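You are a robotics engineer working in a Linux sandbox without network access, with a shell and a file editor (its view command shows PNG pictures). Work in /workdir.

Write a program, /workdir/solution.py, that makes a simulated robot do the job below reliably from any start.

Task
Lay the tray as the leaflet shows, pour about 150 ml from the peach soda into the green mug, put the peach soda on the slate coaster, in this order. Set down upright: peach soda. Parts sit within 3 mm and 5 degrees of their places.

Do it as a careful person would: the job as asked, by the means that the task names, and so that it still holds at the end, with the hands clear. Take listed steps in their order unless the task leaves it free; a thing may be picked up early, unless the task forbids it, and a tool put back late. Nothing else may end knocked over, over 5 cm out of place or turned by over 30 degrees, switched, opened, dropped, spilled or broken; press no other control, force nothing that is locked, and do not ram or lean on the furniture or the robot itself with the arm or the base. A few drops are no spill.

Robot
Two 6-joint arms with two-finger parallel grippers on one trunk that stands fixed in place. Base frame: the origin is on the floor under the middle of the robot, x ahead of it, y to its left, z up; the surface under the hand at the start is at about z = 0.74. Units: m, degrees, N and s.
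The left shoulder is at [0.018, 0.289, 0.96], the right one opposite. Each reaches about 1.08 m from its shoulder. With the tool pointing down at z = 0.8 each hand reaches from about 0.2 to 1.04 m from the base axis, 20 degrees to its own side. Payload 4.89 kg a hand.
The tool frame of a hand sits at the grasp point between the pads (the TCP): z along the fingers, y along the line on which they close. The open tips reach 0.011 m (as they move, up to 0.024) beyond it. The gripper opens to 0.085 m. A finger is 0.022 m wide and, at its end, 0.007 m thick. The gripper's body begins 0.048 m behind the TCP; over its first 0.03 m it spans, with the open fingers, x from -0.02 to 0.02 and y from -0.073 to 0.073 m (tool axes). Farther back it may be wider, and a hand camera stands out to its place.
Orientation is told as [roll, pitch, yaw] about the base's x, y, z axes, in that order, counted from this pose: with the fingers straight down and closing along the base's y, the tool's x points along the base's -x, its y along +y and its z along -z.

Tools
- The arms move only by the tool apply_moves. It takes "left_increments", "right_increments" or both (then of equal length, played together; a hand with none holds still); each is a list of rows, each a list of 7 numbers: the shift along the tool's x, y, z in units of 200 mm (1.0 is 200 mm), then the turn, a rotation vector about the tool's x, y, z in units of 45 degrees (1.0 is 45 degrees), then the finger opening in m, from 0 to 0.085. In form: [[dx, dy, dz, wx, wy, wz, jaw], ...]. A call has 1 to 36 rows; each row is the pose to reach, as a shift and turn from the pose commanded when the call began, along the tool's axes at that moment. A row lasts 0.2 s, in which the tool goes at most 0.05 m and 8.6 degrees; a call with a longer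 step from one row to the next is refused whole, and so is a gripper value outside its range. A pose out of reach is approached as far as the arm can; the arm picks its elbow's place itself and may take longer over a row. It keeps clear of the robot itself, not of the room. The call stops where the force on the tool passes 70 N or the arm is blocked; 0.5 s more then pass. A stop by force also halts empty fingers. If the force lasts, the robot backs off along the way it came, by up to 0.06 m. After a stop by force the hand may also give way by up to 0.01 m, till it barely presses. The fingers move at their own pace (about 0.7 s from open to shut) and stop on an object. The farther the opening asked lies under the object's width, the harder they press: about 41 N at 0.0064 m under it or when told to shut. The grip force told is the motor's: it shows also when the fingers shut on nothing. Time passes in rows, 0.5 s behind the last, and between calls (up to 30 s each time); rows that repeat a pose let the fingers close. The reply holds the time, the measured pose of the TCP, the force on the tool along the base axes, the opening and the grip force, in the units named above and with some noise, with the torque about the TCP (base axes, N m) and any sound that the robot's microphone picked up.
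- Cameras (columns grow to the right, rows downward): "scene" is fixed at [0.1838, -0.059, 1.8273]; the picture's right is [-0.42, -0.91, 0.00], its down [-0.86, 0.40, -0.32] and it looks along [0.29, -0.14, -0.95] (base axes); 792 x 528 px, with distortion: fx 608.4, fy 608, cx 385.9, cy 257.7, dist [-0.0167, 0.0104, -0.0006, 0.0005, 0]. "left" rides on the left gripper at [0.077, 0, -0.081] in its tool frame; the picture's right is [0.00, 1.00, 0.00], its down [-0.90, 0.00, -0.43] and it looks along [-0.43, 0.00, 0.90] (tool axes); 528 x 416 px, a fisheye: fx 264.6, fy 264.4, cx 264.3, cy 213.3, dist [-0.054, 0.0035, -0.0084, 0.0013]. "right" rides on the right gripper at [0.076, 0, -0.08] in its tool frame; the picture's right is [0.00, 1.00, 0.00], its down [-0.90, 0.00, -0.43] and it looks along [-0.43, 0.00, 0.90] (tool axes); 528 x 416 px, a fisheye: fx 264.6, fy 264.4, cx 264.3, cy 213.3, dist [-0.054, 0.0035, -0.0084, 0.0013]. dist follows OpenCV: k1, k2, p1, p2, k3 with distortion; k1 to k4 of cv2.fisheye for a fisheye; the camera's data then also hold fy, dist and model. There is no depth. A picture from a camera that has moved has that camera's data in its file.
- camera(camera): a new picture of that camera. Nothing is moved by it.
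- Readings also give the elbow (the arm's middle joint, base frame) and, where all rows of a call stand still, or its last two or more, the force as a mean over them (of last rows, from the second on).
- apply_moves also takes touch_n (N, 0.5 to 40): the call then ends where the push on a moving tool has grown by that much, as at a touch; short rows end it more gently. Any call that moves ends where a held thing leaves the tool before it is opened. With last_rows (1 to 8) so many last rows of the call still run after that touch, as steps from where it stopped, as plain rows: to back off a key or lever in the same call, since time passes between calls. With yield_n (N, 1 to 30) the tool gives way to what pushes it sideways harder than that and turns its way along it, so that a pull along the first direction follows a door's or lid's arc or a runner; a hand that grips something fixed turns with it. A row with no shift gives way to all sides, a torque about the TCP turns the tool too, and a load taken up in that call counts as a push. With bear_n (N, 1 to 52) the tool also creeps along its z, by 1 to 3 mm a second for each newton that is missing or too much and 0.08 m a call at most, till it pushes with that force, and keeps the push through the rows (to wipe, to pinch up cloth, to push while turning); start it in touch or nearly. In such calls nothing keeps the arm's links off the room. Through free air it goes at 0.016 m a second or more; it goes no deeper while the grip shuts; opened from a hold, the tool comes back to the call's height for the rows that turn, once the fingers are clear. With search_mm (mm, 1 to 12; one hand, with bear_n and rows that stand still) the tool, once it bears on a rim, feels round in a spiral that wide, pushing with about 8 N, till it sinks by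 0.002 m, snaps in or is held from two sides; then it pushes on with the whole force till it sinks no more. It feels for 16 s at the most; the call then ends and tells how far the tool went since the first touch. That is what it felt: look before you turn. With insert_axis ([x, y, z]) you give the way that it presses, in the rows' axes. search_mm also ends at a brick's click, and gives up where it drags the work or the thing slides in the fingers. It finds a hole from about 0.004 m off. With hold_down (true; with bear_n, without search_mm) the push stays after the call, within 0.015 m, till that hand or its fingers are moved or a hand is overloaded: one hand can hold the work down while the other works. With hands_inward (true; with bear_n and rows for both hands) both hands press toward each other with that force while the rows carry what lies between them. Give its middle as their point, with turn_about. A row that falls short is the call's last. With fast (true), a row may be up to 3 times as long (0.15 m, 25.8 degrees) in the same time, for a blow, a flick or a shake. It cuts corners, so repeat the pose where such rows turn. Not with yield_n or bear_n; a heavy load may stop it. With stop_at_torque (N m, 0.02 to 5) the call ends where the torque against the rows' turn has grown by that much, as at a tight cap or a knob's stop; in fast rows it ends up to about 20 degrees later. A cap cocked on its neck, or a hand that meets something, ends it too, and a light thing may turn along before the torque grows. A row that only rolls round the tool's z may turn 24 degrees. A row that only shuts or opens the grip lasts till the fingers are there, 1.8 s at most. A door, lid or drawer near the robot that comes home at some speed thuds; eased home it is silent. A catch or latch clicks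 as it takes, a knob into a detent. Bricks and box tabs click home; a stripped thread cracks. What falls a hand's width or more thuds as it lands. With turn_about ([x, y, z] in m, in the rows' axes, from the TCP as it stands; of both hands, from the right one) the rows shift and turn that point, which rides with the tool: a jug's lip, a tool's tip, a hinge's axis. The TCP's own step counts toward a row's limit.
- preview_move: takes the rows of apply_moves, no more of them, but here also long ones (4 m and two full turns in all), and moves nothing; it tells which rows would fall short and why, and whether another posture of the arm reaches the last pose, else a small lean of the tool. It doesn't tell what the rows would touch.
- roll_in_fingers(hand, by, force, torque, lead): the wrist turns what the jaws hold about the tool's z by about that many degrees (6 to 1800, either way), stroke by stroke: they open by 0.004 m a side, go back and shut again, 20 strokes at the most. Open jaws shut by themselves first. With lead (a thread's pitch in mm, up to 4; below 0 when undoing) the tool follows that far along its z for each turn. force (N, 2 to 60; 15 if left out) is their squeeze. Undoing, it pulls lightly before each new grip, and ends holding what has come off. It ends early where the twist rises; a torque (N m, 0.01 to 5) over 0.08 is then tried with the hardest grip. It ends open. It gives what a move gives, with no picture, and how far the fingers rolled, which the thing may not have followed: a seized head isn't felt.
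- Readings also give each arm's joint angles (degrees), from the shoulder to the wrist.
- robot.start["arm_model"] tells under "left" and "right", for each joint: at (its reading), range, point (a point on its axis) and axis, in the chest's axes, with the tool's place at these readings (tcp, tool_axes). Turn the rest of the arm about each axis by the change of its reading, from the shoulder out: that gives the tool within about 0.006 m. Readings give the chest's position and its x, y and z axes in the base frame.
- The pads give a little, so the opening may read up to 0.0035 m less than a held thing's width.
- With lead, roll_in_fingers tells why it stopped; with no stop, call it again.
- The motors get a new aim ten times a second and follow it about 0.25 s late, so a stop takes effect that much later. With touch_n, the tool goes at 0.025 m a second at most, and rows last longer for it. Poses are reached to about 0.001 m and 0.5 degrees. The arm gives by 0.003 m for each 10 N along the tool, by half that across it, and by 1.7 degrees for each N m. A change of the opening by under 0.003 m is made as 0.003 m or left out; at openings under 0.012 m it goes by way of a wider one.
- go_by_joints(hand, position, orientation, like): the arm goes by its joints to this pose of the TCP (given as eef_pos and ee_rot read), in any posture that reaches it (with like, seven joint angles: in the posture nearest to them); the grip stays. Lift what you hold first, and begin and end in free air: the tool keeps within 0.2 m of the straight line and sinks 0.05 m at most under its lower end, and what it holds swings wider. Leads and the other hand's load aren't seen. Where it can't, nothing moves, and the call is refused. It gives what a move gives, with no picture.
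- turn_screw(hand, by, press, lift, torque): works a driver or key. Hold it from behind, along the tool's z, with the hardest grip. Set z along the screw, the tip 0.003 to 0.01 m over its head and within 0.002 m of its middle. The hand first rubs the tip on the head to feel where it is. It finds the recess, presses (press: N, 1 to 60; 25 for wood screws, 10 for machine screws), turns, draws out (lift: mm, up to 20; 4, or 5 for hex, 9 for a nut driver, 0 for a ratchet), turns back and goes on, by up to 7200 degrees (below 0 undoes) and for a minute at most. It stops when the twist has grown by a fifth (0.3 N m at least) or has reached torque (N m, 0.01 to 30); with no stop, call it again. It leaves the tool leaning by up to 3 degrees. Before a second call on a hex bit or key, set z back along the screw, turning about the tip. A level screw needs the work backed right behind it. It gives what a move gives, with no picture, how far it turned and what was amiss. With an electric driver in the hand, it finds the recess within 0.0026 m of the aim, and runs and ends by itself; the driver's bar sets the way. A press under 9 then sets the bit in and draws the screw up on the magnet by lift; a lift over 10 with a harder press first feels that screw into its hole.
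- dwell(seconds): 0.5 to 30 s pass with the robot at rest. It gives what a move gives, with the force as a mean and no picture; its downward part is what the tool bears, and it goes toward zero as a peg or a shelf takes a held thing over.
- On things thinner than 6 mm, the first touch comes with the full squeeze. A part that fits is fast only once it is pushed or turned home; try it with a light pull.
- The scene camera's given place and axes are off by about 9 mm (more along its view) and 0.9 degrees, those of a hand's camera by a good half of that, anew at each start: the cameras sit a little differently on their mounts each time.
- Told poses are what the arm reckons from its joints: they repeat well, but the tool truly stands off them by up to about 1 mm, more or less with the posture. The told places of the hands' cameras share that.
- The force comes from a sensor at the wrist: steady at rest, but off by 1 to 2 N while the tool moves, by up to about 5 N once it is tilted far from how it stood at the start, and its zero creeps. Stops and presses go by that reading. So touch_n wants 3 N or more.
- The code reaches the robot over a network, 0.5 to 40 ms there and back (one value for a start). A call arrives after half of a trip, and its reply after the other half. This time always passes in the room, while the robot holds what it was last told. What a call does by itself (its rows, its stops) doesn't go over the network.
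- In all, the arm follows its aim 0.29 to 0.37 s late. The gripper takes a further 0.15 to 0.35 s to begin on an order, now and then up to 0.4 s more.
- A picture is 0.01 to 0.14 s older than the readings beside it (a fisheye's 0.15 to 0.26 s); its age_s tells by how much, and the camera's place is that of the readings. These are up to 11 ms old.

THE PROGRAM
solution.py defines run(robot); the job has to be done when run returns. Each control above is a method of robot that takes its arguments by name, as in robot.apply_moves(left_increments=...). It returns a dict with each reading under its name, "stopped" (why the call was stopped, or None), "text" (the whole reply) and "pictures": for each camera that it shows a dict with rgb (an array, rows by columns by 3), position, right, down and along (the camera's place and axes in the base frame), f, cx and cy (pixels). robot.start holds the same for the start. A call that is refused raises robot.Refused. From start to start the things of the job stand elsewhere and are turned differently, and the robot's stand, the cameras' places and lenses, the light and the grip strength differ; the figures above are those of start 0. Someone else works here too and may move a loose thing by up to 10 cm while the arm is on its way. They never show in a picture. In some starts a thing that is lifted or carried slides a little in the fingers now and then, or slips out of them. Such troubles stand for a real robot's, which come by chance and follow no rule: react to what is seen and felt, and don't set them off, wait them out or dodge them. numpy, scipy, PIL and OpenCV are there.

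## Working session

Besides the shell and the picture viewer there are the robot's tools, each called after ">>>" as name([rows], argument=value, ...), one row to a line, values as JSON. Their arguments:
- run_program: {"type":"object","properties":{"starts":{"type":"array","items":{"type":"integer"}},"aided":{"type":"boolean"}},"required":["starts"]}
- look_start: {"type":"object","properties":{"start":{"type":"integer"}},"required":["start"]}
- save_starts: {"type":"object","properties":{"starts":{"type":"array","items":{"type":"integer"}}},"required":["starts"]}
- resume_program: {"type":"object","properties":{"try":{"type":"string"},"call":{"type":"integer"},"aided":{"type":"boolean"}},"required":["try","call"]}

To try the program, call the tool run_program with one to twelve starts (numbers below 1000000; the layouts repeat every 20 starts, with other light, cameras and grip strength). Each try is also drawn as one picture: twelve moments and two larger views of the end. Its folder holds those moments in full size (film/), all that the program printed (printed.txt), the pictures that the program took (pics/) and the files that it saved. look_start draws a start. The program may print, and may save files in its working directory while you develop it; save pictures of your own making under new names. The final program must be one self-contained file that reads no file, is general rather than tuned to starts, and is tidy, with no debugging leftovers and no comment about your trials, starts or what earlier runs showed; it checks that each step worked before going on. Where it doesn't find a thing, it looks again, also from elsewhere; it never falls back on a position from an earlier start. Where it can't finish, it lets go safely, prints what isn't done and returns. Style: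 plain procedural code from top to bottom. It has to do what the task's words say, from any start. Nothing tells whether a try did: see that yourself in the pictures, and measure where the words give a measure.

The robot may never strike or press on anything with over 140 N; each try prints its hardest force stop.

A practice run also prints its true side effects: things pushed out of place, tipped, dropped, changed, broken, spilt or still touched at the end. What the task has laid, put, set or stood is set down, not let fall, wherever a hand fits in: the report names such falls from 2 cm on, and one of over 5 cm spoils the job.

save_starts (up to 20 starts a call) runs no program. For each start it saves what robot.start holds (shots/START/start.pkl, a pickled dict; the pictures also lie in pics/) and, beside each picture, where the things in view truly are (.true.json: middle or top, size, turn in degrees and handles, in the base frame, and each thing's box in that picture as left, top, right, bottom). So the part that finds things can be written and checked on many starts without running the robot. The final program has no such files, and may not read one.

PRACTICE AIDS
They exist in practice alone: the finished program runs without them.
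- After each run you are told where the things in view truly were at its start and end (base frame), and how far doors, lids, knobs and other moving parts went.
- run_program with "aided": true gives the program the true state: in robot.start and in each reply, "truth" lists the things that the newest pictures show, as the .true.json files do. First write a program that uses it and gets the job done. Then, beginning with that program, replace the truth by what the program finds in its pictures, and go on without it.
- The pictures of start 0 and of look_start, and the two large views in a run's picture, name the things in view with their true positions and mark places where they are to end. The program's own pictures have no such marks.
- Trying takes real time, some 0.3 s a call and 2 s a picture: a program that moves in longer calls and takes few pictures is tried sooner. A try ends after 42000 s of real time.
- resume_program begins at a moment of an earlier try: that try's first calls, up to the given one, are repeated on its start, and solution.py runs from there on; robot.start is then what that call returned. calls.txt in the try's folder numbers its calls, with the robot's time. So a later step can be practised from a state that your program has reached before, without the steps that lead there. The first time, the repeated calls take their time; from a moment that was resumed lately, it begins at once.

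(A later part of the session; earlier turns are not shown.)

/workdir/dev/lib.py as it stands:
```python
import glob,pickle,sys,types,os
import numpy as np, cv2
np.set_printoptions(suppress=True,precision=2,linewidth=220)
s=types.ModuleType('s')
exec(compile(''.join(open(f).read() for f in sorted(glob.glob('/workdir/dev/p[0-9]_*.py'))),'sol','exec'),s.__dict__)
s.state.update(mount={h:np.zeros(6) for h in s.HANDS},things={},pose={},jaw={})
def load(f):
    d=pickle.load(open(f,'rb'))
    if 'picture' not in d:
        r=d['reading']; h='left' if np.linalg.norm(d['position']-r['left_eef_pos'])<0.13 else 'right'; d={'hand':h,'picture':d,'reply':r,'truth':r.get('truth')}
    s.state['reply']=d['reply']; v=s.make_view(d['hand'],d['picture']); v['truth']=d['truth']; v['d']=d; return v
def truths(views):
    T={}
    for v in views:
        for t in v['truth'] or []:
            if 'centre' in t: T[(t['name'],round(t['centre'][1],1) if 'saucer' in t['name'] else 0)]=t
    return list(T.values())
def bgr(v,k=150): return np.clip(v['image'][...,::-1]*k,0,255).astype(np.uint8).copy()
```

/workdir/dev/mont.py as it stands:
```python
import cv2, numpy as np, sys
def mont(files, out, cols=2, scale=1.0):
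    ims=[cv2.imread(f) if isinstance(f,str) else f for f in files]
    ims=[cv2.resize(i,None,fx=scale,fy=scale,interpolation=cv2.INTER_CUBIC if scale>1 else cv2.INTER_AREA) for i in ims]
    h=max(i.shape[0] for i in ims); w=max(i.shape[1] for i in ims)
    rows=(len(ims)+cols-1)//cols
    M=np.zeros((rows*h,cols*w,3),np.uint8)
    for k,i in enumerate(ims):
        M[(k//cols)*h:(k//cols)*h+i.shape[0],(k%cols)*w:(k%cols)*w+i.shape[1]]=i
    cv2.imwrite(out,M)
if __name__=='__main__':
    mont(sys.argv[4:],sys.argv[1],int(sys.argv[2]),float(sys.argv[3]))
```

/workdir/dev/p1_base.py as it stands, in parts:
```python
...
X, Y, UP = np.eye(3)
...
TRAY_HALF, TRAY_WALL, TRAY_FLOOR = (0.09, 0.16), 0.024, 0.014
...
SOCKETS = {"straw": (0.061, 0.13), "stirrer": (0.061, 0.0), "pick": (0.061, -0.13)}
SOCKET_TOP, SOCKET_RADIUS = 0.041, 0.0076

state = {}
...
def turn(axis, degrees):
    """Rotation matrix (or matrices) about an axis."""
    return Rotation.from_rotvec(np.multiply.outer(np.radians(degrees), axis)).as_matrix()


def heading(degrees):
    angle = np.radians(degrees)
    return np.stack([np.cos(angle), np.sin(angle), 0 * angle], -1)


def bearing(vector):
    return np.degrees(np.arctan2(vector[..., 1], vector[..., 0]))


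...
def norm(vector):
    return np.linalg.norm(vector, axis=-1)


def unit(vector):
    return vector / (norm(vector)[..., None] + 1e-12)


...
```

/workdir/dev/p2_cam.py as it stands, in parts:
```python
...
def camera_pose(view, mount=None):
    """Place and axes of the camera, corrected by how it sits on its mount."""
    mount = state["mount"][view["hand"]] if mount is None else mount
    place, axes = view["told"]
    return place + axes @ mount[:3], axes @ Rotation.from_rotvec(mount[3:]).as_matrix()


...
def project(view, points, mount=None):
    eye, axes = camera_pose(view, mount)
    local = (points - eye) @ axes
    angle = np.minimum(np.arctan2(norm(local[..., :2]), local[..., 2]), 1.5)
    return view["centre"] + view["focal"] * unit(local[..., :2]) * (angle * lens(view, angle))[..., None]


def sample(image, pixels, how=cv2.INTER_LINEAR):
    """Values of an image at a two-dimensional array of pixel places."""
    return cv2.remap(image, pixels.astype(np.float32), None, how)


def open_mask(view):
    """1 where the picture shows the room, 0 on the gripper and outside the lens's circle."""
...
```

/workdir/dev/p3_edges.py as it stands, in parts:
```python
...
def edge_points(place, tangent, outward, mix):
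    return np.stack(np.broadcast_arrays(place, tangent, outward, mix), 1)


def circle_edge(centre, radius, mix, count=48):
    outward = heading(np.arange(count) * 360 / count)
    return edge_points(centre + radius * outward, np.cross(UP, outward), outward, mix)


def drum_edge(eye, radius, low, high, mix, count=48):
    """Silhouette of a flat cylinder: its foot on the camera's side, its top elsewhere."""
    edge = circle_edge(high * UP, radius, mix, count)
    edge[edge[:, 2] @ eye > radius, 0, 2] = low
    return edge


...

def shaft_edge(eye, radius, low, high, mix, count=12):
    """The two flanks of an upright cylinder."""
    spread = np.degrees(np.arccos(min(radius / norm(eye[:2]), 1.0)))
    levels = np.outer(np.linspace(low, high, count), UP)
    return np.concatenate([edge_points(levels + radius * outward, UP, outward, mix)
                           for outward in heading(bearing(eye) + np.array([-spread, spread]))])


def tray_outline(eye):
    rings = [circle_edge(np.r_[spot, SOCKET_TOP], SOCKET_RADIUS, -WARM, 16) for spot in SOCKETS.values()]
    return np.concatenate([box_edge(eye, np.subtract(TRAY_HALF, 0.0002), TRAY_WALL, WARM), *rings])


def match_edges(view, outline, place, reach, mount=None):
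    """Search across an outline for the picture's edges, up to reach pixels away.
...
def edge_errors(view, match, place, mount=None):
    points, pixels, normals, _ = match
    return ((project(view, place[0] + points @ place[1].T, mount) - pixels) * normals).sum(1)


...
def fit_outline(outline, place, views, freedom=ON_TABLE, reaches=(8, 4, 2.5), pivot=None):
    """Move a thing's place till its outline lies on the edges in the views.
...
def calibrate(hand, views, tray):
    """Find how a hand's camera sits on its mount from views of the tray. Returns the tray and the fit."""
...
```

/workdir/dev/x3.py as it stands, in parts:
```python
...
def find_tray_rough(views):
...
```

>>> run_program(starts=[33,34,35,36,37,38,39,40], aided=true)

```text
start 33: the program ran to its end; ended at 31 s after 17 calls; force stops 0; side effects: none; picture: runs/006_start33/film.png
truly, at the start (base frame, m): cork saucer middle [0.497, 0.312, 0.748], turned 175.0 degrees; cork saucer middle [0.455, -0.049, 0.748], turned -4.0 degrees; green mug middle [0.625, 0.389, 0.784], turned 76.0 degrees; lime slice middle [0.469, 0.423, 0.78], turned 21.0 degrees; olive pot middle [0.593, -0.193, 0.765], turned -171.0 degrees; olive pot lid middle [0.771, -0.246, 0.756], turned -90.0 degrees; steel straw middle [0.745, 0.293, 0.826], turned -87.0 degrees; stirrer middle [0.74, 0.393, 0.816], turned -87.0 degrees; olive pick middle [0.743, 0.343, 0.792], turned -87.0 degrees; peach soda middle [0.546, -0.37, 0.847], turned -175.0 degrees; slate coaster top [0.704, -0.364, 0.748], turned -96.0 degrees
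truly, at the end (base frame, m): cork saucer middle [0.497, 0.312, 0.748], turned 175.0 degrees; cork saucer middle [0.455, -0.049, 0.748], turned -4.0 degrees; green mug middle [0.625, 0.389, 0.784], turned 76.0 degrees; lime slice middle [0.469, 0.423, 0.78], turned 21.0 degrees; olive pot middle [0.593, -0.193, 0.765], turned -171.0 degrees; olive pot lid middle [0.771, -0.246, 0.756], turned -90.0 degrees; steel straw middle [0.745, 0.293, 0.826], turned -87.0 degrees; stirrer middle [0.74, 0.393, 0.816], turned -87.0 degrees; olive pick middle [0.743, 0.343, 0.792], turned -87.0 degrees; peach soda middle [0.546, -0.37, 0.847], turned -175.0 degrees; slate coaster top [0.704, -0.364, 0.748], turned -96.0 degrees; drinks tray middle [0.64, 0.05, 0.76], turned -90.0 degrees; garnish dish middle [0.502, 0.436, 0.76], turned -69.0 degrees; straw block middle [0.742, 0.343, 0.758], turned -87.0 degrees; leaflet middle [0.884, 0.159, 0.873], turned -90.0 degrees; slate coaster middle [0.704, -0.364, 0.744], turned -96.0 degrees

start 34: the program ran to its end; ended at 31 s after 17 calls; force stops 0; side effects: none; picture: runs/006_start34/film.png
truly, at the start (base frame, m): cork saucer middle [0.473, 0.14, 0.748], turned 52.0 degrees; cork saucer middle [0.477, -0.255, 0.748], turned 17.0 degrees; green mug middle [0.642, 0.314, 0.784], turned 107.0 degrees; lime slice middle [0.438, 0.402, 0.78], turned -1.0 degrees; olive pot middle [0.583, -0.251, 0.765], turned -121.0 degrees; olive pot lid middle [0.775, -0.222, 0.756], turned 139.0 degrees; steel straw middle [0.755, 0.25, 0.826], turned -117.0 degrees; stirrer middle [0.8, 0.339, 0.816], turned -117.0 degrees; olive pick middle [0.777, 0.295, 0.792], turned -117.0 degrees; peach soda middle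 [0.462, -0.409, 0.847], turned -12.0 degrees; slate coaster top [0.713, -0.381, 0.748], turned 101.0 degrees; straw block middle [0.777, 0.295, 0.758], turned -117.0 degrees; garnish dish middle [0.473, 0.401, 0.76], turned -91.0 degrees; drinks tray middle [0.64, 0.0, 0.76], turned -90.0 degrees
truly, at the end (base frame, m): cork saucer middle [0.473, 0.14, 0.748], turned 52.0 degrees; cork saucer middle [0.477, -0.255, 0.748], turned 17.0 degrees; green mug middle [0.642, 0.314, 0.784], turned 107.0 degrees; lime slice middle [0.438, 0.402, 0.78], turned -1.0 degrees; olive pot middle [0.583, -0.251, 0.765], turned -121.0 degrees; olive pot lid middle [0.775, -0.222, 0.756], turned 139.0 degrees; steel straw middle [0.755, 0.25, 0.826], turned -117.0 degrees; stirrer middle [0.8, 0.339, 0.816], turned -117.0 degrees; olive pick middle [0.777, 0.295, 0.792], turned -117.0 degrees; peach soda middle [0.462, -0.409, 0.847], turned -12.0 degrees; slate coaster top [0.713, -0.381, 0.748], turned 101.0 degrees; drinks tray middle [0.64, 0.0, 0.76], turned -90.0 degrees; garnish dish middle [0.473, 0.401, 0.76], turned -91.0 degrees; straw block middle [0.777, 0.295, 0.758], turned -117.0 degrees; leaflet middle [0.962, -0.117, 0.873], turned -88.0 degrees; slate coaster middle [0.713, -0.381, 0.744], turned 101.0 degrees

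start 35: the program ran to its end; ended at 31 s after 17 calls; force stops 0; side effects: none; picture: runs/006_start35/film.png
truly, at the start (base frame, m): cork saucer middle [0.561, 0.116, 0.748], turned 70.0 degrees; cork saucer middle [0.573, -0.213, 0.748], turned -1.0 degrees; green mug middle [0.693, 0.273, 0.784], turned 151.0 degrees; lime slice middle [0.52, 0.354, 0.78], turned -9.0 degrees; olive pot middle [0.546, -0.368, 0.765], turned 10.0 degrees; olive pot lid middle [0.839, -0.222, 0.756], turned -149.0 degrees; steel straw middle [0.857, 0.214, 0.826], turned -59.0 degrees; stirrer middle [0.805, 0.3, 0.816], turned -59.0 degrees; olive pick middle [0.831, 0.257, 0.792], turned -59.0 degrees; peach soda middle [0.775, -0.458, 0.847], turned -81.0 degrees; slate coaster top [0.688, -0.279, 0.748], turned -93.0 degrees; slate coaster middle [0.688, -0.279, 0.744], turned -93.0 degrees
truly, at the end (base frame, m): cork saucer middle [0.561, 0.116, 0.748], turned 70.0 degrees; cork saucer middle [0.573, -0.213, 0.748], turned -1.0 degrees; green mug middle [0.693, 0.273, 0.784], turned 151.0 degrees; lime slice middle [0.52, 0.354, 0.78], turned -9.0 degrees; olive pot middle [0.546, -0.368, 0.765], turned 10.0 degrees; olive pot lid middle [0.839, -0.222, 0.756], turned -149.0 degrees; steel straw middle [0.857, 0.214, 0.826], turned -59.0 degrees; stirrer middle [0.805, 0.3, 0.816], turned -59.0 degrees; olive pick middle [0.831, 0.257, 0.792], turned -59.0 degrees; peach soda middle [0.775, -0.458, 0.847], turned -81.0 degrees; slate coaster top [0.688, -0.279, 0.748], turned -93.0 degrees; drinks tray middle [0.74, 0.0, 0.76], turned -90.0 degrees; slate coaster middle [0.688, -0.279, 0.744], turned -93.0 degrees; garnish dish middle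 [0.555, 0.348, 0.76], turned -99.0 degrees; straw block middle [0.831, 0.257, 0.758], turned -59.0 degrees; leaflet middle [1.045, 0.033, 0.873], turned -89.0 degrees

start 36: the program ran to its end; ended at 31 s after 17 calls; force stops 0; side effects: none; picture: runs/006_start36/film.png
truly, at the start (base frame, m): cork saucer middle [0.743, 0.361, 0.748], turned -4.0 degrees; cork saucer middle [0.509, 0.089, 0.748], turned -167.0 degrees; green mug middle [0.711, 0.545, 0.784], turned -135.0 degrees; lime slice middle [0.468, 0.454, 0.78], turned -10.0 degrees; olive pot middle [0.647, -0.188, 0.765], turned 144.0 degrees; olive pot lid middle [0.746, -0.166, 0.756], turned 71.0 degrees; steel straw middle [0.849, 0.364, 0.826], turned -105.0 degrees; stirrer middle [0.875, 0.461, 0.816], turned -105.0 degrees; olive pick middle [0.862, 0.413, 0.792], turned -105.0 degrees; peach soda middle [0.635, -0.333, 0.847], turned -170.0 degrees; slate coaster top [0.84, -0.301, 0.748], turned -87.0 degrees; garnish dish middle [0.503, 0.448, 0.76], turned -100.0 degrees
truly, at the end (base frame, m): cork saucer middle [0.743, 0.361, 0.748], turned -4.0 degrees; cork saucer middle [0.509, 0.089, 0.748], turned -167.0 degrees; green mug middle [0.711, 0.545, 0.784], turned -135.0 degrees; lime slice middle [0.468, 0.454, 0.78], turned -10.0 degrees; olive pot middle [0.647, -0.188, 0.765], turned 144.0 degrees; olive pot lid middle [0.746, -0.166, 0.756], turned 71.0 degrees; steel straw middle [0.849, 0.364, 0.826], turned -105.0 degrees; stirrer middle [0.875, 0.461, 0.816], turned -105.0 degrees; olive pick middle [0.862, 0.413, 0.792], turned -105.0 degrees; peach soda middle [0.635, -0.333, 0.847], turned -170.0 degrees; slate coaster top [0.84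, -0.301, 0.748], turned -87.0 degrees; drinks tray middle [0.69, 0.1, 0.76], turned -90.0 degrees; garnish dish middle [0.503, 0.448, 0.76], turned -100.0 degrees; leaflet middle [0.951, 0.079, 0.873], turned -88.0 degrees; straw block middle [0.862, 0.413, 0.758], turned -105.0 degrees

start 37: the program ran to its end; ended at 30 s after 17 calls; force stops 0; side effects: none; picture: runs/006_start37/film.png
truly, at the start (base frame, m): cork saucer middle [0.729, 0.448, 0.748], turned 87.0 degrees; cork saucer middle [0.518, -0.159, 0.748], turned 135.0 degrees; green mug middle [0.555, 0.333, 0.784], turned 98.0 degrees; lime slice middle [0.491, 0.473, 0.78], turned 15.0 degrees; olive pot middle [0.522, 0.011, 0.765], turned -83.0 degrees; olive pot lid middle [0.846, -0.239, 0.756], turned -6.0 degrees; steel straw middle [0.852, 0.284, 0.826], turned -78.0 degrees; stirrer middle [0.83, 0.382, 0.816], turned -78.0 degrees; olive pick middle [0.841, 0.333, 0.792], turned -78.0 degrees; peach soda middle [0.711, -0.184, 0.847], turned 114.0 degrees; slate coaster top [0.692, -0.332, 0.748], turned -86.0 degrees; garnish dish middle [0.525, 0.483, 0.76], turned -75.0 degrees
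truly, at the end (base frame, m): cork saucer middle [0.729, 0.448, 0.748], turned 87.0 degrees; cork saucer middle [0.518, -0.159, 0.748], turned 135.0 degrees; green mug middle [0.555, 0.333, 0.784], turned 98.0 degrees; lime slice middle [0.491, 0.473, 0.78], turned 15.0 degrees; olive pot middle [0.522, 0.011, 0.765], turned -83.0 degrees; olive pot lid middle [0.846, -0.239, 0.756], turned -6.0 degrees; steel straw middle [0.852, 0.284, 0.826], turned -78.0 degrees; stirrer middle [0.83, 0.382, 0.816], turned -78.0 degrees; olive pick middle [0.841, 0.333, 0.792], turned -78.0 degrees; peach soda middle [0.711, -0.184, 0.847], turned 114.0 degrees; slate coaster top [0.692, -0.332, 0.748], turned -86.0 degrees; drinks tray middle [0.69, 0.1, 0.76], turned -90.0 degrees; garnish dish middle [0.525, 0.483, 0.76], turned -75.0 degrees; straw block middle [0.841, 0.333, 0.758], turned -78.0 degrees; leaflet middle [1.047, -0.026, 0.873], turned -87.0 degrees

start 38: the program ran to its end; ended at 30 s after 17 calls; force stops 0; side effects: none; picture: runs/006_start38/film.png
truly, at the start (base frame, m): cork saucer middle [0.47, 0.184, 0.748], turned -139.0 degrees; cork saucer middle [0.468, -0.099, 0.748], turned -115.0 degrees; green mug middle [0.651, 0.237, 0.784], turned 100.0 degrees; lime slice middle [0.44, 0.38, 0.78], turned -10.0 degrees; olive pot middle [0.52, -0.261, 0.765], turned 139.0 degrees; olive pot lid middle [0.752, -0.289, 0.756], turned -133.0 degrees; steel straw middle [0.844, 0.238, 0.826], turned -79.0 degrees; stirrer middle [0.826, 0.336, 0.816], turned -79.0 degrees; olive pick middle [0.835, 0.287, 0.792], turned -79.0 degrees; peach soda middle [0.547, -0.392, 0.847], turned 88.0 degrees; slate coaster top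 [0.679, -0.414, 0.748], turned -100.0 degrees
truly, at the end (base frame, m): cork saucer middle [0.47, 0.184, 0.748], turned -139.0 degrees; cork saucer middle [0.468, -0.099, 0.748], turned -115.0 degrees; green mug middle [0.651, 0.237, 0.784], turned 100.0 degrees; lime slice middle [0.44, 0.38, 0.78], turned -10.0 degrees; olive pot middle [0.52, -0.261, 0.765], turned 139.0 degrees; olive pot lid middle [0.752, -0.289, 0.756], turned -133.0 degrees; steel straw middle [0.844, 0.238, 0.826], turned -79.0 degrees; stirrer middle [0.826, 0.336, 0.816], turned -79.0 degrees; olive pick middle [0.835, 0.287, 0.792], turned -79.0 degrees; peach soda middle [0.547, -0.392, 0.847], turned 88.0 degrees; slate coaster top [0.679, -0.414, 0.748], turned -100.0 degrees; drinks tray middle [0.64, 0.0, 0.76], turned -90.0 degrees; garnish dish middle [0.475, 0.374, 0.76], turned -100.0 degrees; leaflet middle [0.97, -0.026, 0.873], turned -93.0 degrees; straw block middle [0.835, 0.287, 0.758], turned -79.0 degrees; slate coaster middle [0.679, -0.414, 0.744], turned -100.0 degrees

start 39: the program ran to its end; ended at 31 s after 17 calls; force stops 0; side effects: none; picture: runs/006_start39/film.png
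truly, at the start (base frame, m): cork saucer middle [0.532, 0.249, 0.748], turned -64.0 degrees; cork saucer middle [0.626, -0.181, 0.748], turned -91.0 degrees; green mug middle [0.67, 0.346, 0.784], turned -2.0 degrees; lime slice middle [0.509, 0.448, 0.78], turned 4.0 degrees; olive pot middle [0.483, -0.068, 0.765], turned -74.0 degrees; olive pot lid middle [0.753, -0.122, 0.756], turned -112.0 degrees; steel straw middle [0.837, 0.379, 0.826], turned -88.0 degrees; stirrer middle [0.834, 0.479, 0.816], turned -88.0 degrees; olive pick middle [0.836, 0.429, 0.792], turned -88.0 degrees; peach soda middle [0.477, -0.263, 0.847], turned -98.0 degrees; slate coaster top [0.818, -0.286, 0.748], turned -148.0 degrees; garnish dish middle [0.544, 0.45, 0.76], turned -86.0 degrees
truly, at the end (base frame, m): cork saucer middle [0.532, 0.249, 0.748], turned -64.0 degrees; cork saucer middle [0.626, -0.181, 0.748], turned -91.0 degrees; green mug middle [0.67, 0.346, 0.784], turned -2.0 degrees; lime slice middle [0.509, 0.448, 0.78], turned 4.0 degrees; olive pot middle [0.483, -0.068, 0.765], turned -74.0 degrees; olive pot lid middle [0.753, -0.122, 0.756], turned -112.0 degrees; steel straw middle [0.837, 0.379, 0.826], turned -88.0 degrees; stirrer middle [0.834, 0.479, 0.816], turned -88.0 degrees; olive pick middle [0.836, 0.429, 0.792], turned -88.0 degrees; peach soda middle [0.477, -0.263, 0.847], turned -98.0 degrees; slate coaster top [0.818, -0.286, 0.748], turned -148.0 degrees; drinks tray middle [0.69, 0.1, 0.76], turned -90.0 degrees; garnish dish middle [0.544, 0.45, 0.76], turned -86.0 degrees; leaflet middle [0.924, 0.082, 0.873], turned -88.0 degrees; straw block middle [0.836, 0.429, 0.758], turned -88.0 degrees; slate coaster middle [0.818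, -0.286, 0.744], turned -148.0 degrees

start 40: the program ran to its end; ended at 31 s after 17 calls; force stops 0; side effects: none; picture: runs/006_start40/film.png
truly, at the start (base frame, m): cork saucer middle [0.383, -0.147, 0.748], turned 12.0 degrees; cork saucer middle [0.43, -0.349, 0.748], turned -68.0 degrees; green mug middle [0.414, 0.201, 0.784], turned 110.0 degrees; lime slice middle [0.415, 0.322, 0.78], turned 10.0 degrees; olive pot middle [0.54, -0.303, 0.765], turned 19.0 degrees; olive pot lid middle [0.404, -0.49, 0.756], turned 7.0 degrees; steel straw middle [0.547, 0.196, 0.826], turned -102.0 degrees; stirrer middle [0.567, 0.294, 0.816], turned -102.0 degrees; olive pick middle [0.557, 0.245, 0.792], turned -102.0 degrees; peach soda middle [0.587, -0.585, 0.847], turned -112.0 degrees; slate coaster top [0.573, -0.443, 0.748], turned 87.0 degrees; slate coaster middle [0.573, -0.443, 0.744], turned 87.0 degrees; bottle cap middle [0.477, -0.564, 0.748], turned 154.0 degrees; drinks tray middle [0.54, -0.05, 0.76], turned -90.0 degrees
truly, at the end (base frame, m): cork saucer middle [0.383, -0.147, 0.748], turned 12.0 degrees; cork saucer middle [0.43, -0.349, 0.748], turned -68.0 degrees; green mug middle [0.414, 0.201, 0.784], turned 110.0 degrees; lime slice middle [0.415, 0.322, 0.78], turned 10.0 degrees; olive pot middle [0.54, -0.303, 0.765], turned 19.0 degrees; olive pot lid middle [0.404, -0.49, 0.756], turned 7.0 degrees; steel straw middle [0.547, 0.196, 0.826], turned -102.0 degrees; stirrer middle [0.567, 0.294, 0.816], turned -102.0 degrees; olive pick middle [0.557, 0.245, 0.792], turned -102.0 degrees; peach soda middle [0.587, -0.585, 0.847], turned -112.0 degrees; slate coaster top [0.573, -0.443,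 0.748], turned 87.0 degrees; drinks tray middle [0.54, -0.05, 0.76], turned -90.0 degrees; garnish dish middle [0.45, 0.329, 0.76], turned -80.0 degrees; straw block middle [0.557, 0.245, 0.758], turned -102.0 degrees; slate coaster middle [0.573, -0.443, 0.744], turned 87.0 degrees; leaflet middle [0.884, -0.111, 0.873], turned -82.0 degrees
```

```bash
cd /workdir/dev && cat > t_cal.py <<'E'
from lib import *
import time
exec(open('x3.py').read(),s.__dict__)
cal={}; stats={}
for d in sorted(glob.glob('../runs/00[56]_*')):
    s.state['mount']={h:np.zeros(6) for h in s.HANDS}
    V={h:[load(f'{d}/{h}{k}.pkl') for k in range(4)] for h in s.HANDS}
    T=truths(V['left']+V['right']); tt=[t for t in T if t['name']=='drinks tray'][0]['centre']
    line=d[-2:]
    for h in s.HANDS:
        x,y,_=s.find_tray_rough(V[h][1:]); t0=time.time()
        tray,q=s.calibrate(h,V[h][1:],(np.array([x,y,0.74]),np.eye(3)))
        line+=f" | {s.state['mount'][h]*1000} {(tray[0]-tt)[:2]*1000} {s.bearing(tray[1][:,0]):.2f} q{q:.2f}"
    print(line); cal[d]=dict(s.state['mount'])
    for v in V['left']+V['right']:
        hsv=cv2.cvtColor(v['image'],cv2.COLOR_RGB2HSV); eye=s.camera_pose(v)[0]
        for t in T:
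            c=np.array([*t['centre'][:2],0.74]); e=s.unit((eye-c)*[1,1,0]); n=t['name']
            if s.norm((eye-c)[:2])>0.35: continue
            if n=='green mug': c-=0.0175*s.heading(t['yaw'])
            for nm,p in {'cork saucer':[('cork',[0,0,.01])],'olive pot lid':[('lid',e*0.02+[0,0,.014])],'drinks tray':[('tray',[0,0,.014]),('tray',[.03,0,.014])],'olive pot':[('pot',-e*0.029+[0,0,.05])],
                 'green mug':[('mug',[0,0,.088]),('mug',[0,0,0.05]),('handle',s.heading(t['yaw'])*0.055+[0,0,.068])],'lime slice':[('peel',[0,0,.064])],'stirrer':[('orange',[0,0,.139])],'olive pick':[('red',[0,0,.09])],'slate coaster':[('slate',[0,0,.008])],
                 'peach soda':[('teal',[0,0,.17]),('teallow',e*0.032+[0,0,.035]),('band',e*0.032+[0,0,.078]),('label',e*0.032+[0,0,.12])],'bottle cap':[('cap',[0,0,.016])],'straw block':[('block',e*0.015+s.heading(t['yaw'])*0.025+[0,0,.036])]}.get(n,[]):
                u=s.project(v,c+p).round().astype(int)
                if 0<=u[0]<528 and 0<=u[1]<416 and s.open_mask(v)[u[1],u[0]]: stats.setdefault(nm,[]).append(hsv[u[1],u[0]])
pickle.dump(cal,open('cal.pkl','wb'))
for k,a in stats.items():
    a=np.array(a); a[a[:,0]>300,0]-=360; print(k,len(a),*np.percentile(a,[3,20,50,80,97],axis=0).T)
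E
OMP_NUM_THREADS=1 python3 t_cal.py
```

```text
21 | [-5.28  0.85 -0.84 -0.52  0.08 -8.39] [ 0.81 -0.88] 0.28 q1.00 | [ 2.89 -4.24 -0.62  3.44  6.36  3.56] [ 1.12 -0.48] -0.17 q0.99
22 | [  0.9    0.1    7.19 -11.85  -8.32   4.49] [ 0.24 -1.12] -0.24 q0.99 | [ 2.08  2.39 -2.17 -0.86  0.58  3.9 ] [1.85 0.25] -0.65 q1.00
23 | [ -5.26  -0.14   2.68 -11.58   9.29 -12.11] [2.43 1.81] 0.65 q0.98 | [ 0.18  4.94  0.1  -2.01 -3.75  0.28] [ 0.37 -0.42] -0.46 q0.99
24 | [-2.96 -0.49 13.85  0.91  4.07 -9.05] [0.87 0.22] 0.70 q1.00 | [ 2.35 -6.56 -9.01  1.12 -7.85  7.45] [ 0.9  -1.41] -0.30 q1.00
25 | [ 3.93  0.79  7.05  8.66 12.25 -6.17] [-0.24 -0.3 ] 0.50 q0.99 | [ 0.75 -6.33 -6.24 -7.99 -4.19  9.74] [ 0.92 -0.82] -0.56 q0.99
26 | [ -5.15   1.36   3.44   6.9    3.46 -18.16] [1.82 1.51] 0.89 q0.99 | [-0.23  0.68 -3.25 -9.85  2.53  1.94] [-0.08 -0.12] -0.38 q0.99
27 | [ 2.02  2.   -9.92 -8.45 -3.05 -8.95] [-0.18  0.1 ] 0.34 q1.00 | [ 2.17  3.99 -0.37 -9.34  3.79  8.84] [ 0.62 -1.12] -0.65 q1.00
28 | [  1.61   5.46  -0.86 -12.52   9.02 -22.8 ] [0.1  1.39] 0.62 q1.00 | [ 5.19  3.35 -1.7  -1.63  1.45 20.82] [-0.04 -0.77] -0.58 q1.00
29 | [ -1.42   4.42  -7.01  -6.97  15.32 -15.2 ] [0.24 0.59] 0.63 q0.99 | [ -1.07   1.63   0.05   1.88 -12.23  -2.68] [ 0.38 -1.14] -0.42 q1.00
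30 | [  4.99  -4.35   8.85   0.1   -4.84 -22.65] [ 0.72 -0.32] 0.71 q0.99 | [ 4.64  2.17 -7.3  -6.36 -6.94 18.86] [ 2.35 -1.26] -0.83 q0.99
31 | [-0.25  6.39  9.45  8.06 -3.49  7.25] [ 0.16 -0.48] 0.09 q0.97 | [  3.4    3.44  -1.74   3.08 -13.73   2.54] [ 0.29 -0.76] -0.51 q1.00
32 | [ 2.32 -6.16  1.08  3.71 -3.34 -4.7 ] [ 0.77 -1.21] -0.09 q0.98 | [ 6.21  0.76 -4.27 -0.68  1.81 16.13] [ 2.16 -1.87] -0.96 q0.99
33 | [-0.65  5.75  0.81 -7.22 10.38 -3.22] [0.74 1.56] 0.46 q0.99 | [0.24 0.98 3.08 0.14 6.4  3.15] [ 0.32 -0.76] -0.25 q0.99
34 | [ -2.97   0.48  -3.37  -6.59   3.28 -10.61] [ 2.33 -0.58] 0.73 q0.99 | [  3.93   2.16   3.42  -0.75 -10.14   9.59] [ 0.8  -0.46] -0.56 q1.00
35 | [-0.82  1.09 -4.63 -1.48 14.92 -4.06] [ 0.17 -0.58] 0.68 q0.99 | [ 4.04  2.21 -0.72  0.   -4.23 11.58] [ 1.32 -0.84] -0.35 q1.00
36 | [  2.76  -2.32   3.78  -2.84   2.25 -10.28] [ 1.9  -0.09] 0.77 q0.99 | [  2.61   4.21   2.12 -10.87  -9.79   8.83] [0.53 0.67] -0.16 q0.99
37 | [  3.31   3.29  -7.47  -6.81  12.46 -15.35] [0.01 0.25] 0.56 q0.97 | [ 0.21  4.43  4.55 -5.86 -7.96 15.26] [ 1.41 -1.2 ] -1.05 q1.00
38 | [ -2.14  -0.12  -4.64  -9.24   2.89 -16.98] [-0.56  0.11] 0.58 q1.00 | [ 2.39 -3.9  -5.89 -1.72 -6.25  3.78] [ 0.07 -1.46] -0.36 q1.00
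39 | [  2.29   4.51   0.96   2.4    8.91 -12.6 ] [ 0.82 -0.61] 0.61 q1.00 | [ 3.52  1.7  -1.26  3.09  6.33  9.64] [ 1.55 -0.63] -0.56 q1.00
40 | [  1.13   3.51   2.53  -5.49  10.45 -15.78] [1.25 0.28] 0.57 q1.00 | [ 3.18 -2.9  -0.13  5.24  1.49 13.3 ] [-0.31 -0.41] -0.39 q1.00
cork 211 [24.78 25.68 26.19 26.77 27.67] [0.54 0.55 0.56 0.57 0.59] [0.64 0.7  0.74 0.77 0.81]
mug 135 [124.71 128.63 131.31 134.47 138.19] [0.24 0.27 0.37 0.42 0.46] [0.43 0.59 0.64 0.72 0.81]
handle 63 [121.23 125.75 129.21 131.82 136.78] [0.13 0.29 0.4  0.44 0.52] [0.42 0.51 0.61 0.71 0.86]
peel 35 [ 91.21  92.9   93.92  95.84 105.08] [0.2  0.37 0.53 0.66 0.71] [0.64 0.69 0.72 0.83 0.89]
orange 30 [24.29 25.46 26.29 26.83 27.4 ] [0.78 0.82 0.84 0.86 0.87] [0.95 1.04 1.13 1.2  1.29]
red 41 [-0.83  0.82  1.91  2.77  3.58] [0.16 0.7  0.76 0.78 0.82] [0.57 0.73 0.79 0.85 0.91]
block 62 [32.95 34.12 34.57 34.88 35.54] [0.46 0.49 0.5  0.51 0.53] [0.5  0.77 0.82 0.94 0.99]
pot 93 [219.35 220.6  221.9  223.03 224.37] [0.22 0.31 0.39 0.47 0.6 ] [0.42 0.53 0.64 0.72 0.83]
tray 240 [31.11 32.15 33.04 33.82 34.64] [0.51 0.52 0.54 0.57 0.58] [0.73 0.78 0.83 0.9  0.94]
lid 66 [32.26 33.19 33.71 34.29 35.26] [0.49 0.51 0.54 0.57 0.59] [0.7  0.76 0.82 0.88 0.95]
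teal 26 [150.77 162.35 172.36 183.74 194.87] [0.06 0.12 0.17 0.21 0.25] [0.65 0.72 0.79 0.9  1.11]
teallow 38 [ 97.   167.71 175.37 186.79 190.27] [0.02 0.06 0.11 0.19 0.22] [0.71 0.83 0.93 1.02 1.1 ]
band 35 [ 11.88  32.15 143.25 170.25 176.42] [0.01 0.04 0.09 0.14 0.17] [0.65 0.78 0.88 0.96 1.06]
label 32 [-26.91  25.91  34.97  40.39 171.89] [0.01 0.03 0.07 0.15 0.47] [0.58 0.83 0.98 1.18 1.35]
cap 22 [196.48 218.45 223.83 231.11 235.53] [0.03 0.03 0.04 0.05 0.07] [1.02 1.24 1.29 1.33 1.36]
slate 27 [208.54 213.28 219.   222.23 227.24] [0.12 0.14 0.16 0.17 0.2 ] [0.25 0.29 0.31 0.33 0.38]
```

```bash
cd /workdir/dev
sed -i 's/tray,q=s.calibrate(h,V\[h\]\[1:\]/tray,q=s.calibrate(h,V[h]/' t_cal.py && OMP_NUM_THREADS=1 python3 t_cal.py | head -20 | sed 's/| \[[^]]*\]/|/g'
```

```text
21 | [ 0.28 -1.21] -0.16 q0.97 | [ 0.99 -0.39] -0.06 q0.98
22 | [ 0.51 -0.94] -0.03 q0.95 | [0.9  0.86] 0.09 q0.98
23 | [1.49 1.17] -0.02 q0.96 | [-0.15  0.01] -0.02 q0.97
24 | [-0.03 -0.29] -0.00 q0.98 | [ 0.45 -1.11] 0.08 q0.98
25 | [-0.92 -0.73] -0.05 q0.98 | [ 0.11 -0.34] 0.07 q0.96
26 | [0.62 0.7 ] -0.06 q0.94 | [-0.59  0.29] 0.03 q0.97
27 | [-0.72 -0.32] -0.10 q0.95 | [-0.04 -0.64] -0.15 q0.99
28 | [-0.76  0.72] -0.07 q0.95 | [-0.68 -0.28] -0.08 q0.98
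29 | [-0.6   0.06] -0.01 q0.95 | [-0.09 -0.78] -0.00 q0.98
30 | [-0.3  -0.92] -0.14 q0.97 | [ 1.4  -0.67] -0.10 q0.98
31 | [-0.19 -0.77] -0.18 q0.94 | [-0.3  -0.32] 0.03 q0.97
32 | [ 0.68 -1.33] -0.17 q0.96 | [ 0.95 -1.23] -0.04 q0.98
33 | [0.17 1.13] -0.02 q0.99 | [ 0.05 -0.55] -0.06 q0.98
34 | [ 1.24 -1.17] -0.06 q0.97 | [ 0.15 -0.02] 0.05 q0.99
35 | [-0.76 -1.21] -0.07 q0.96 | [ 1.02 -0.62] -0.13 q0.98
36 | [ 0.98 -0.64] -0.00 q0.93 | [0.18 0.96] 0.10 q0.96
37 | [-0.92 -0.39] -0.13 q0.93 | [ 0.19 -0.27] 0.00 q0.98
38 | [-1.41 -0.38] -0.06 q0.96 | [-0.29 -1.22] -0.06 q0.98
39 | [ 0.1  -1.15] -0.04 q0.98 | [ 0.73 -0.11] 0.03 q0.98
40 | [ 0.53 -0.18] -0.05 q0.98 | [-0.96 -0.05] 0.10 q0.98
```

```bash
cd /workdir/dev && cat > t_cal2.py <<'E'
from lib import *
cal=pickle.load(open('cal.pkl','rb')); R={}
for d in sorted(cal):
    s.state['mount']=cal[d]
    for h in s.HANDS:
        V=[load(f'{d}/{h}{k}.pkl') for k in range(4)]
        tt=[t for t in truths(V) if t['name']=='drinks tray'][0]['centre']
        p0,q=s.fit_outline(s.tray_outline,(np.array([*tt[:2],0.74]),np.eye(3)),V)
        for k,v in enumerate(V):
            p,q=s.fit_outline(s.tray_outline,p0,[v])
            p6,q6=s.fit_outline(s.tray_outline,p0,[v],np.diag([.02,.02,.02,.1,.1,.1]))
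            m=s.match_edges(v,s.tray_outline,p0,2.5); e=s.edge_errors(v,m,p0); P=m[0]
            grp=[np.median(e[g]) if g.any() else np.nan for g in (P[:,0]>0.089,P[:,0]<-0.089,P[:,1]>0.159,P[:,1]<-0.159,P[:,2]>0.04)]
            pt,A=v['tool']; c=A.T@(v['told'][0]-pt)
            R.setdefault((h,k),[]).append(np.r_[(p[0]-p0[0])[:2]*1000,s.bearing(p[1][:,0])-s.bearing(p0[1][:,0]),(p6[0]-p0[0])*1000,s.Rotation.from_matrix(p6[1]).as_rotvec(degrees=True),grp])
for k,a in R.items(): print(k,np.nanmean(a,0),'\n        sd ',np.nanstd(a,0))
E
OMP_NUM_THREADS=1 python3 t_cal2.py 2>/dev/null
```

```text
('left', 0) [ 0.25 -0.94  0.09  1.13 -2.73 -2.2  -0.08  0.49 -0.09  0.2   0.41  0.91 -0.05 -0.06] 
        sd  [0.14 0.23 0.07 0.37 0.76 0.69 0.14 0.17 0.08 0.07 0.14 0.25 0.06 0.07]
('left', 1) [-0.07  0.21 -0.03 -0.1   0.27  0.32 -0.03  0.04 -0.09 -0.01 -0.13 -0.18 -0.05 -0.12] 
        sd  [0.09 0.1  0.1  0.09 0.11 0.19 0.07 0.14 0.13 0.06 0.08 0.09 0.1  0.07]
('left', 2) [ 0.27  0.02  0.02  0.35  0.04 -0.16 -0.05  0.27 -0.08  0.11  0.42 -0.06 -0.03 -0.13] 
        sd  [0.13 0.1  0.04 0.18 0.13 0.2  0.1  0.18 0.09 0.09 0.16 0.1  0.08 0.09]
('left', 3) [-0.12 -0.1   0.01 -0.09 -0.03 -0.15 -0.09 -0.07 -0.09  0.12 -0.08  0.17  0.01 -0.17] 
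        sd  [0.07 0.08 0.06 0.1  0.09 0.17 0.1  0.16 0.09 0.07 0.06 0.07 0.11 0.08]
('right', 0) [ 0.15  0.68 -0.01  0.87  2.05 -1.83  0.11  0.31  0.08  0.17  0.29  0.    0.61 -0.06] 
        sd  [0.05 0.17 0.06 0.2  0.39 0.38 0.1  0.18 0.1  0.07 0.08 0.07 0.11 0.09]
('right', 1) [-0.03 -0.19 -0.02 -0.02 -0.18 -0.05  0.08 -0.06 -0.02  0.06 -0.03  0.02 -0.15 -0.04] 
        sd  [0.07 0.07 0.09 0.07 0.07 0.15 0.06 0.16 0.14 0.07 0.05 0.09 0.08 0.04]
('right', 2) [ 0.22 -0.    0.03  0.29 -0.03 -0.14  0.07  0.14  0.05  0.09  0.4  -0.05 -0.07 -0.12] 
        sd  [0.11 0.08 0.04 0.15 0.11 0.18 0.14 0.19 0.07 0.09 0.14 0.06 0.07 0.08]
('right', 3) [-0.11  0.07 -0.   -0.15  0.13  0.17 -0.06  0.07 -0.03  0.07 -0.12 -0.01  0.04 -0.14] 
        sd  [0.04 0.1  0.03 0.07 0.11 0.17 0.09 0.21 0.07 0.07 0.05 0.1  0.08 0.05]
```

```bash
cd /workdir/dev && python3 - <<'E'
s=open('p3_edges.py').read()
a=s.index('def drum_edge'); b=s.index('def shaft_edge')
s=s[:a]+'''def rim_edge(eye, radius, height, mix, count=48):
    """The top edge of a flat cylinder, where it stands out against what lies below."""
    edge = circle_edge(height * UP, radius, mix, count)
    return edge[edge[:, 2] @ eye < radius]


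def box_edge(eye, half, height, mix):
    """The top edges of a flat box, where they stand out against what lies below."""
    sides = []
    for outward, away, length in ((X, *half), (-X, *half), (Y, *half[::-1]), (-Y, *half[::-1])):
        if eye @ outward < away:
            tangent = np.cross(UP, outward)
            along = np.outer(np.linspace(0.005 - length, length - 0.005, int(length * 200)), tangent)
            sides.append(edge_points(outward * away + along + height * UP, tangent, outward, mix))
    return np.concatenate(sides)


'''+s[b:]
s=s.replace("np.subtract(TRAY_HALF, 0.0002)","np.subtract(TRAY_HALF, 0.0002)")
open('p3_edges.py','w').write(s)
E
sed -i 's/SOCKET_TOP, SOCKET_RADIUS = 0.041, 0.0076/SOCKET_TOP, SOCKET_RADIUS = 0.041, 0.0077/' p1_base.py
export OMP_NUM_THREADS=1; python3 t_cal.py >/dev/null; python3 t_cal2.py 2>/dev/null | grep -v sd
cat > t_leaf.py <<'E'
from lib import *
from mont import mont
cal=pickle.load(open('cal.pkl','rb')); ims=[];crops=[]
A,B=np.meshgrid(np.arange(0.23,-0.23,-0.0005),np.arange(0.32,-0.02,-0.0005)); tot=0;wt=1e-6
for d in sorted(cal):
    s.state['mount']=cal[d]
    V=[load(f'{d}/{h}{k}.pkl') for k in range(4) for h in s.HANDS]
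    t=[t for t in truths(V) if t['name']=='leaflet'][0]; R=s.turn(s.UP,t['yaw']+90)
    P=np.array([*t['centre'][:2],0.74])+np.stack([-0.0965+B*0.5,A,0.004+B*0.866],-1)@R.T
    best=None
    for v in V[2:]:
        uv=s.project(v,P); w=s.sample(s.open_mask(v),uv); im=s.sample(v['image'],uv,cv2.INTER_CUBIC); tot=tot+im*w[...,None]; wt=wt+w
        q=w[400:580,460:860].mean()+0.0002*s.norm(uv[400,460]-uv[580,860])
        if best is None or q>best[0]: best=(q,im[400:580,460:880])
    crops.append(np.clip(best[1][...,::-1]*220,0,255).astype(np.uint8))
avg=np.clip(tot/wt[...,None]*200,0,255).astype(np.uint8)[...,::-1].copy()
for y in range(-20,21,5): cv2.putText(avg,str(y),(int((0.23-y/100)*2000),675),0,0.4,(0,0,255))
for y in range(0,31,5): cv2.putText(avg,str(y),(0,int((0.32-y/100)*2000)),0,0.4,(0,0,255))
cv2.imwrite('a.png',avg); mont(crops,'b.png',4,0.8)
hsv=cv2.cvtColor((tot/wt[...,None]).astype(np.float32),cv2.COLOR_RGB2HSV)
n,l,st,c=cv2.connectedComponentsWithStats((hsv[...,1]>0.3).astype(np.uint8))
for i in range(1,n):
    if st[i,4]>300: print(round(0.23-c[i,0]/2000,3),round(0.32-c[i,1]/2000,3),st[i,2:4]/2,np.median(hsv[l==i],0))
print(hsv[340,300],hsv[600,550])
E
python3 t_leaf.py
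```

```text
('left', 0) [ 0.02  0.01 -0.    0.46 -0.72 -0.55 -0.04  0.38 -0.06  0.06   nan   nan -0.04 -0.03] 
('left', 1) [-0.02  0.05 -0.02 -0.04  0.08  0.13 -0.01  0.08 -0.05 -0.01 -0.06 -0.02 -0.03 -0.03] 
('left', 2) [ 0.05 -0.03  0.01 -0.   -0.02  0.12  0.    0.06 -0.02  0.06   nan  0.02 -0.02 -0.06] 
('left', 3) [-0.02 -0.02  0.02  0.02  0.07 -0.23 -0.12 -0.03 -0.05  0.07  0.01  0.15  0.1  -0.1 ] 
('right', 0) [ 0.   -0.11  0.05  0.35  0.4  -0.5   0.11  0.17  0.08  0.04   nan -0.01   nan -0.02] 
('right', 1) [ 0.01 -0.05 -0.02  0.04  0.04 -0.25  0.04 -0.02 -0.06  0.06  0.03  0.03  0.01  0.03] 
('right', 2) [ 0.04  0.06  0.03 -0.08  0.06  0.18 -0.01 -0.04 -0.02  0.04   nan -0.03  0.   -0.05] 
('right', 3) [-0.02 -0.01 -0.   -0.05  0.02  0.08 -0.02  0.08 -0.06  0.03 -0.04  0.07  0.02 -0.07] 
-0.088 0.26 [14.5 20.5] [117.7    0.5    0.32]
-0.186 0.259 [13. 18.] [78.28  0.44  0.71]
0.018 0.258 [22.5 14.5] [26.71  0.58  0.55]
-0.047 0.255 [18.5 15. ] [221.17   0.57   0.37]
-0.032 0.208 [15.5 26. ] [109.19   0.41   0.37]
0.051 0.195 [57. 34.] [28.48  0.39  0.74]
-0.151 0.203 [13. 19.] [74.09  0.43  0.67]
0.152 0.19 [86.5 42.5] [34.02  0.56  0.69]
-0.062 0.183 [ 8.5 11.5] [19.3   0.37  0.7 ]
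-0.17 0.149 [16.5  7. ] [35.57  0.31  0.96]
0.115 0.125 [20.5 13.5] [34.06  0.5   0.68]
-0.151 0.065 [88.5 49. ] [34.72  0.57  0.65]
-0.049 0.059 [86.5 51. ] [33.95  0.5   0.59]
0.152 0.066 [37.5 32.5] [34.06  0.54  0.68]
0.185 0.041 [24.  50.5] [35.98  0.31  0.91]
0.116 0.026 [19.  25.5] [35.95  0.31  0.92]
[34.63  0.    1.11] [89.47  0.    1.11]
```

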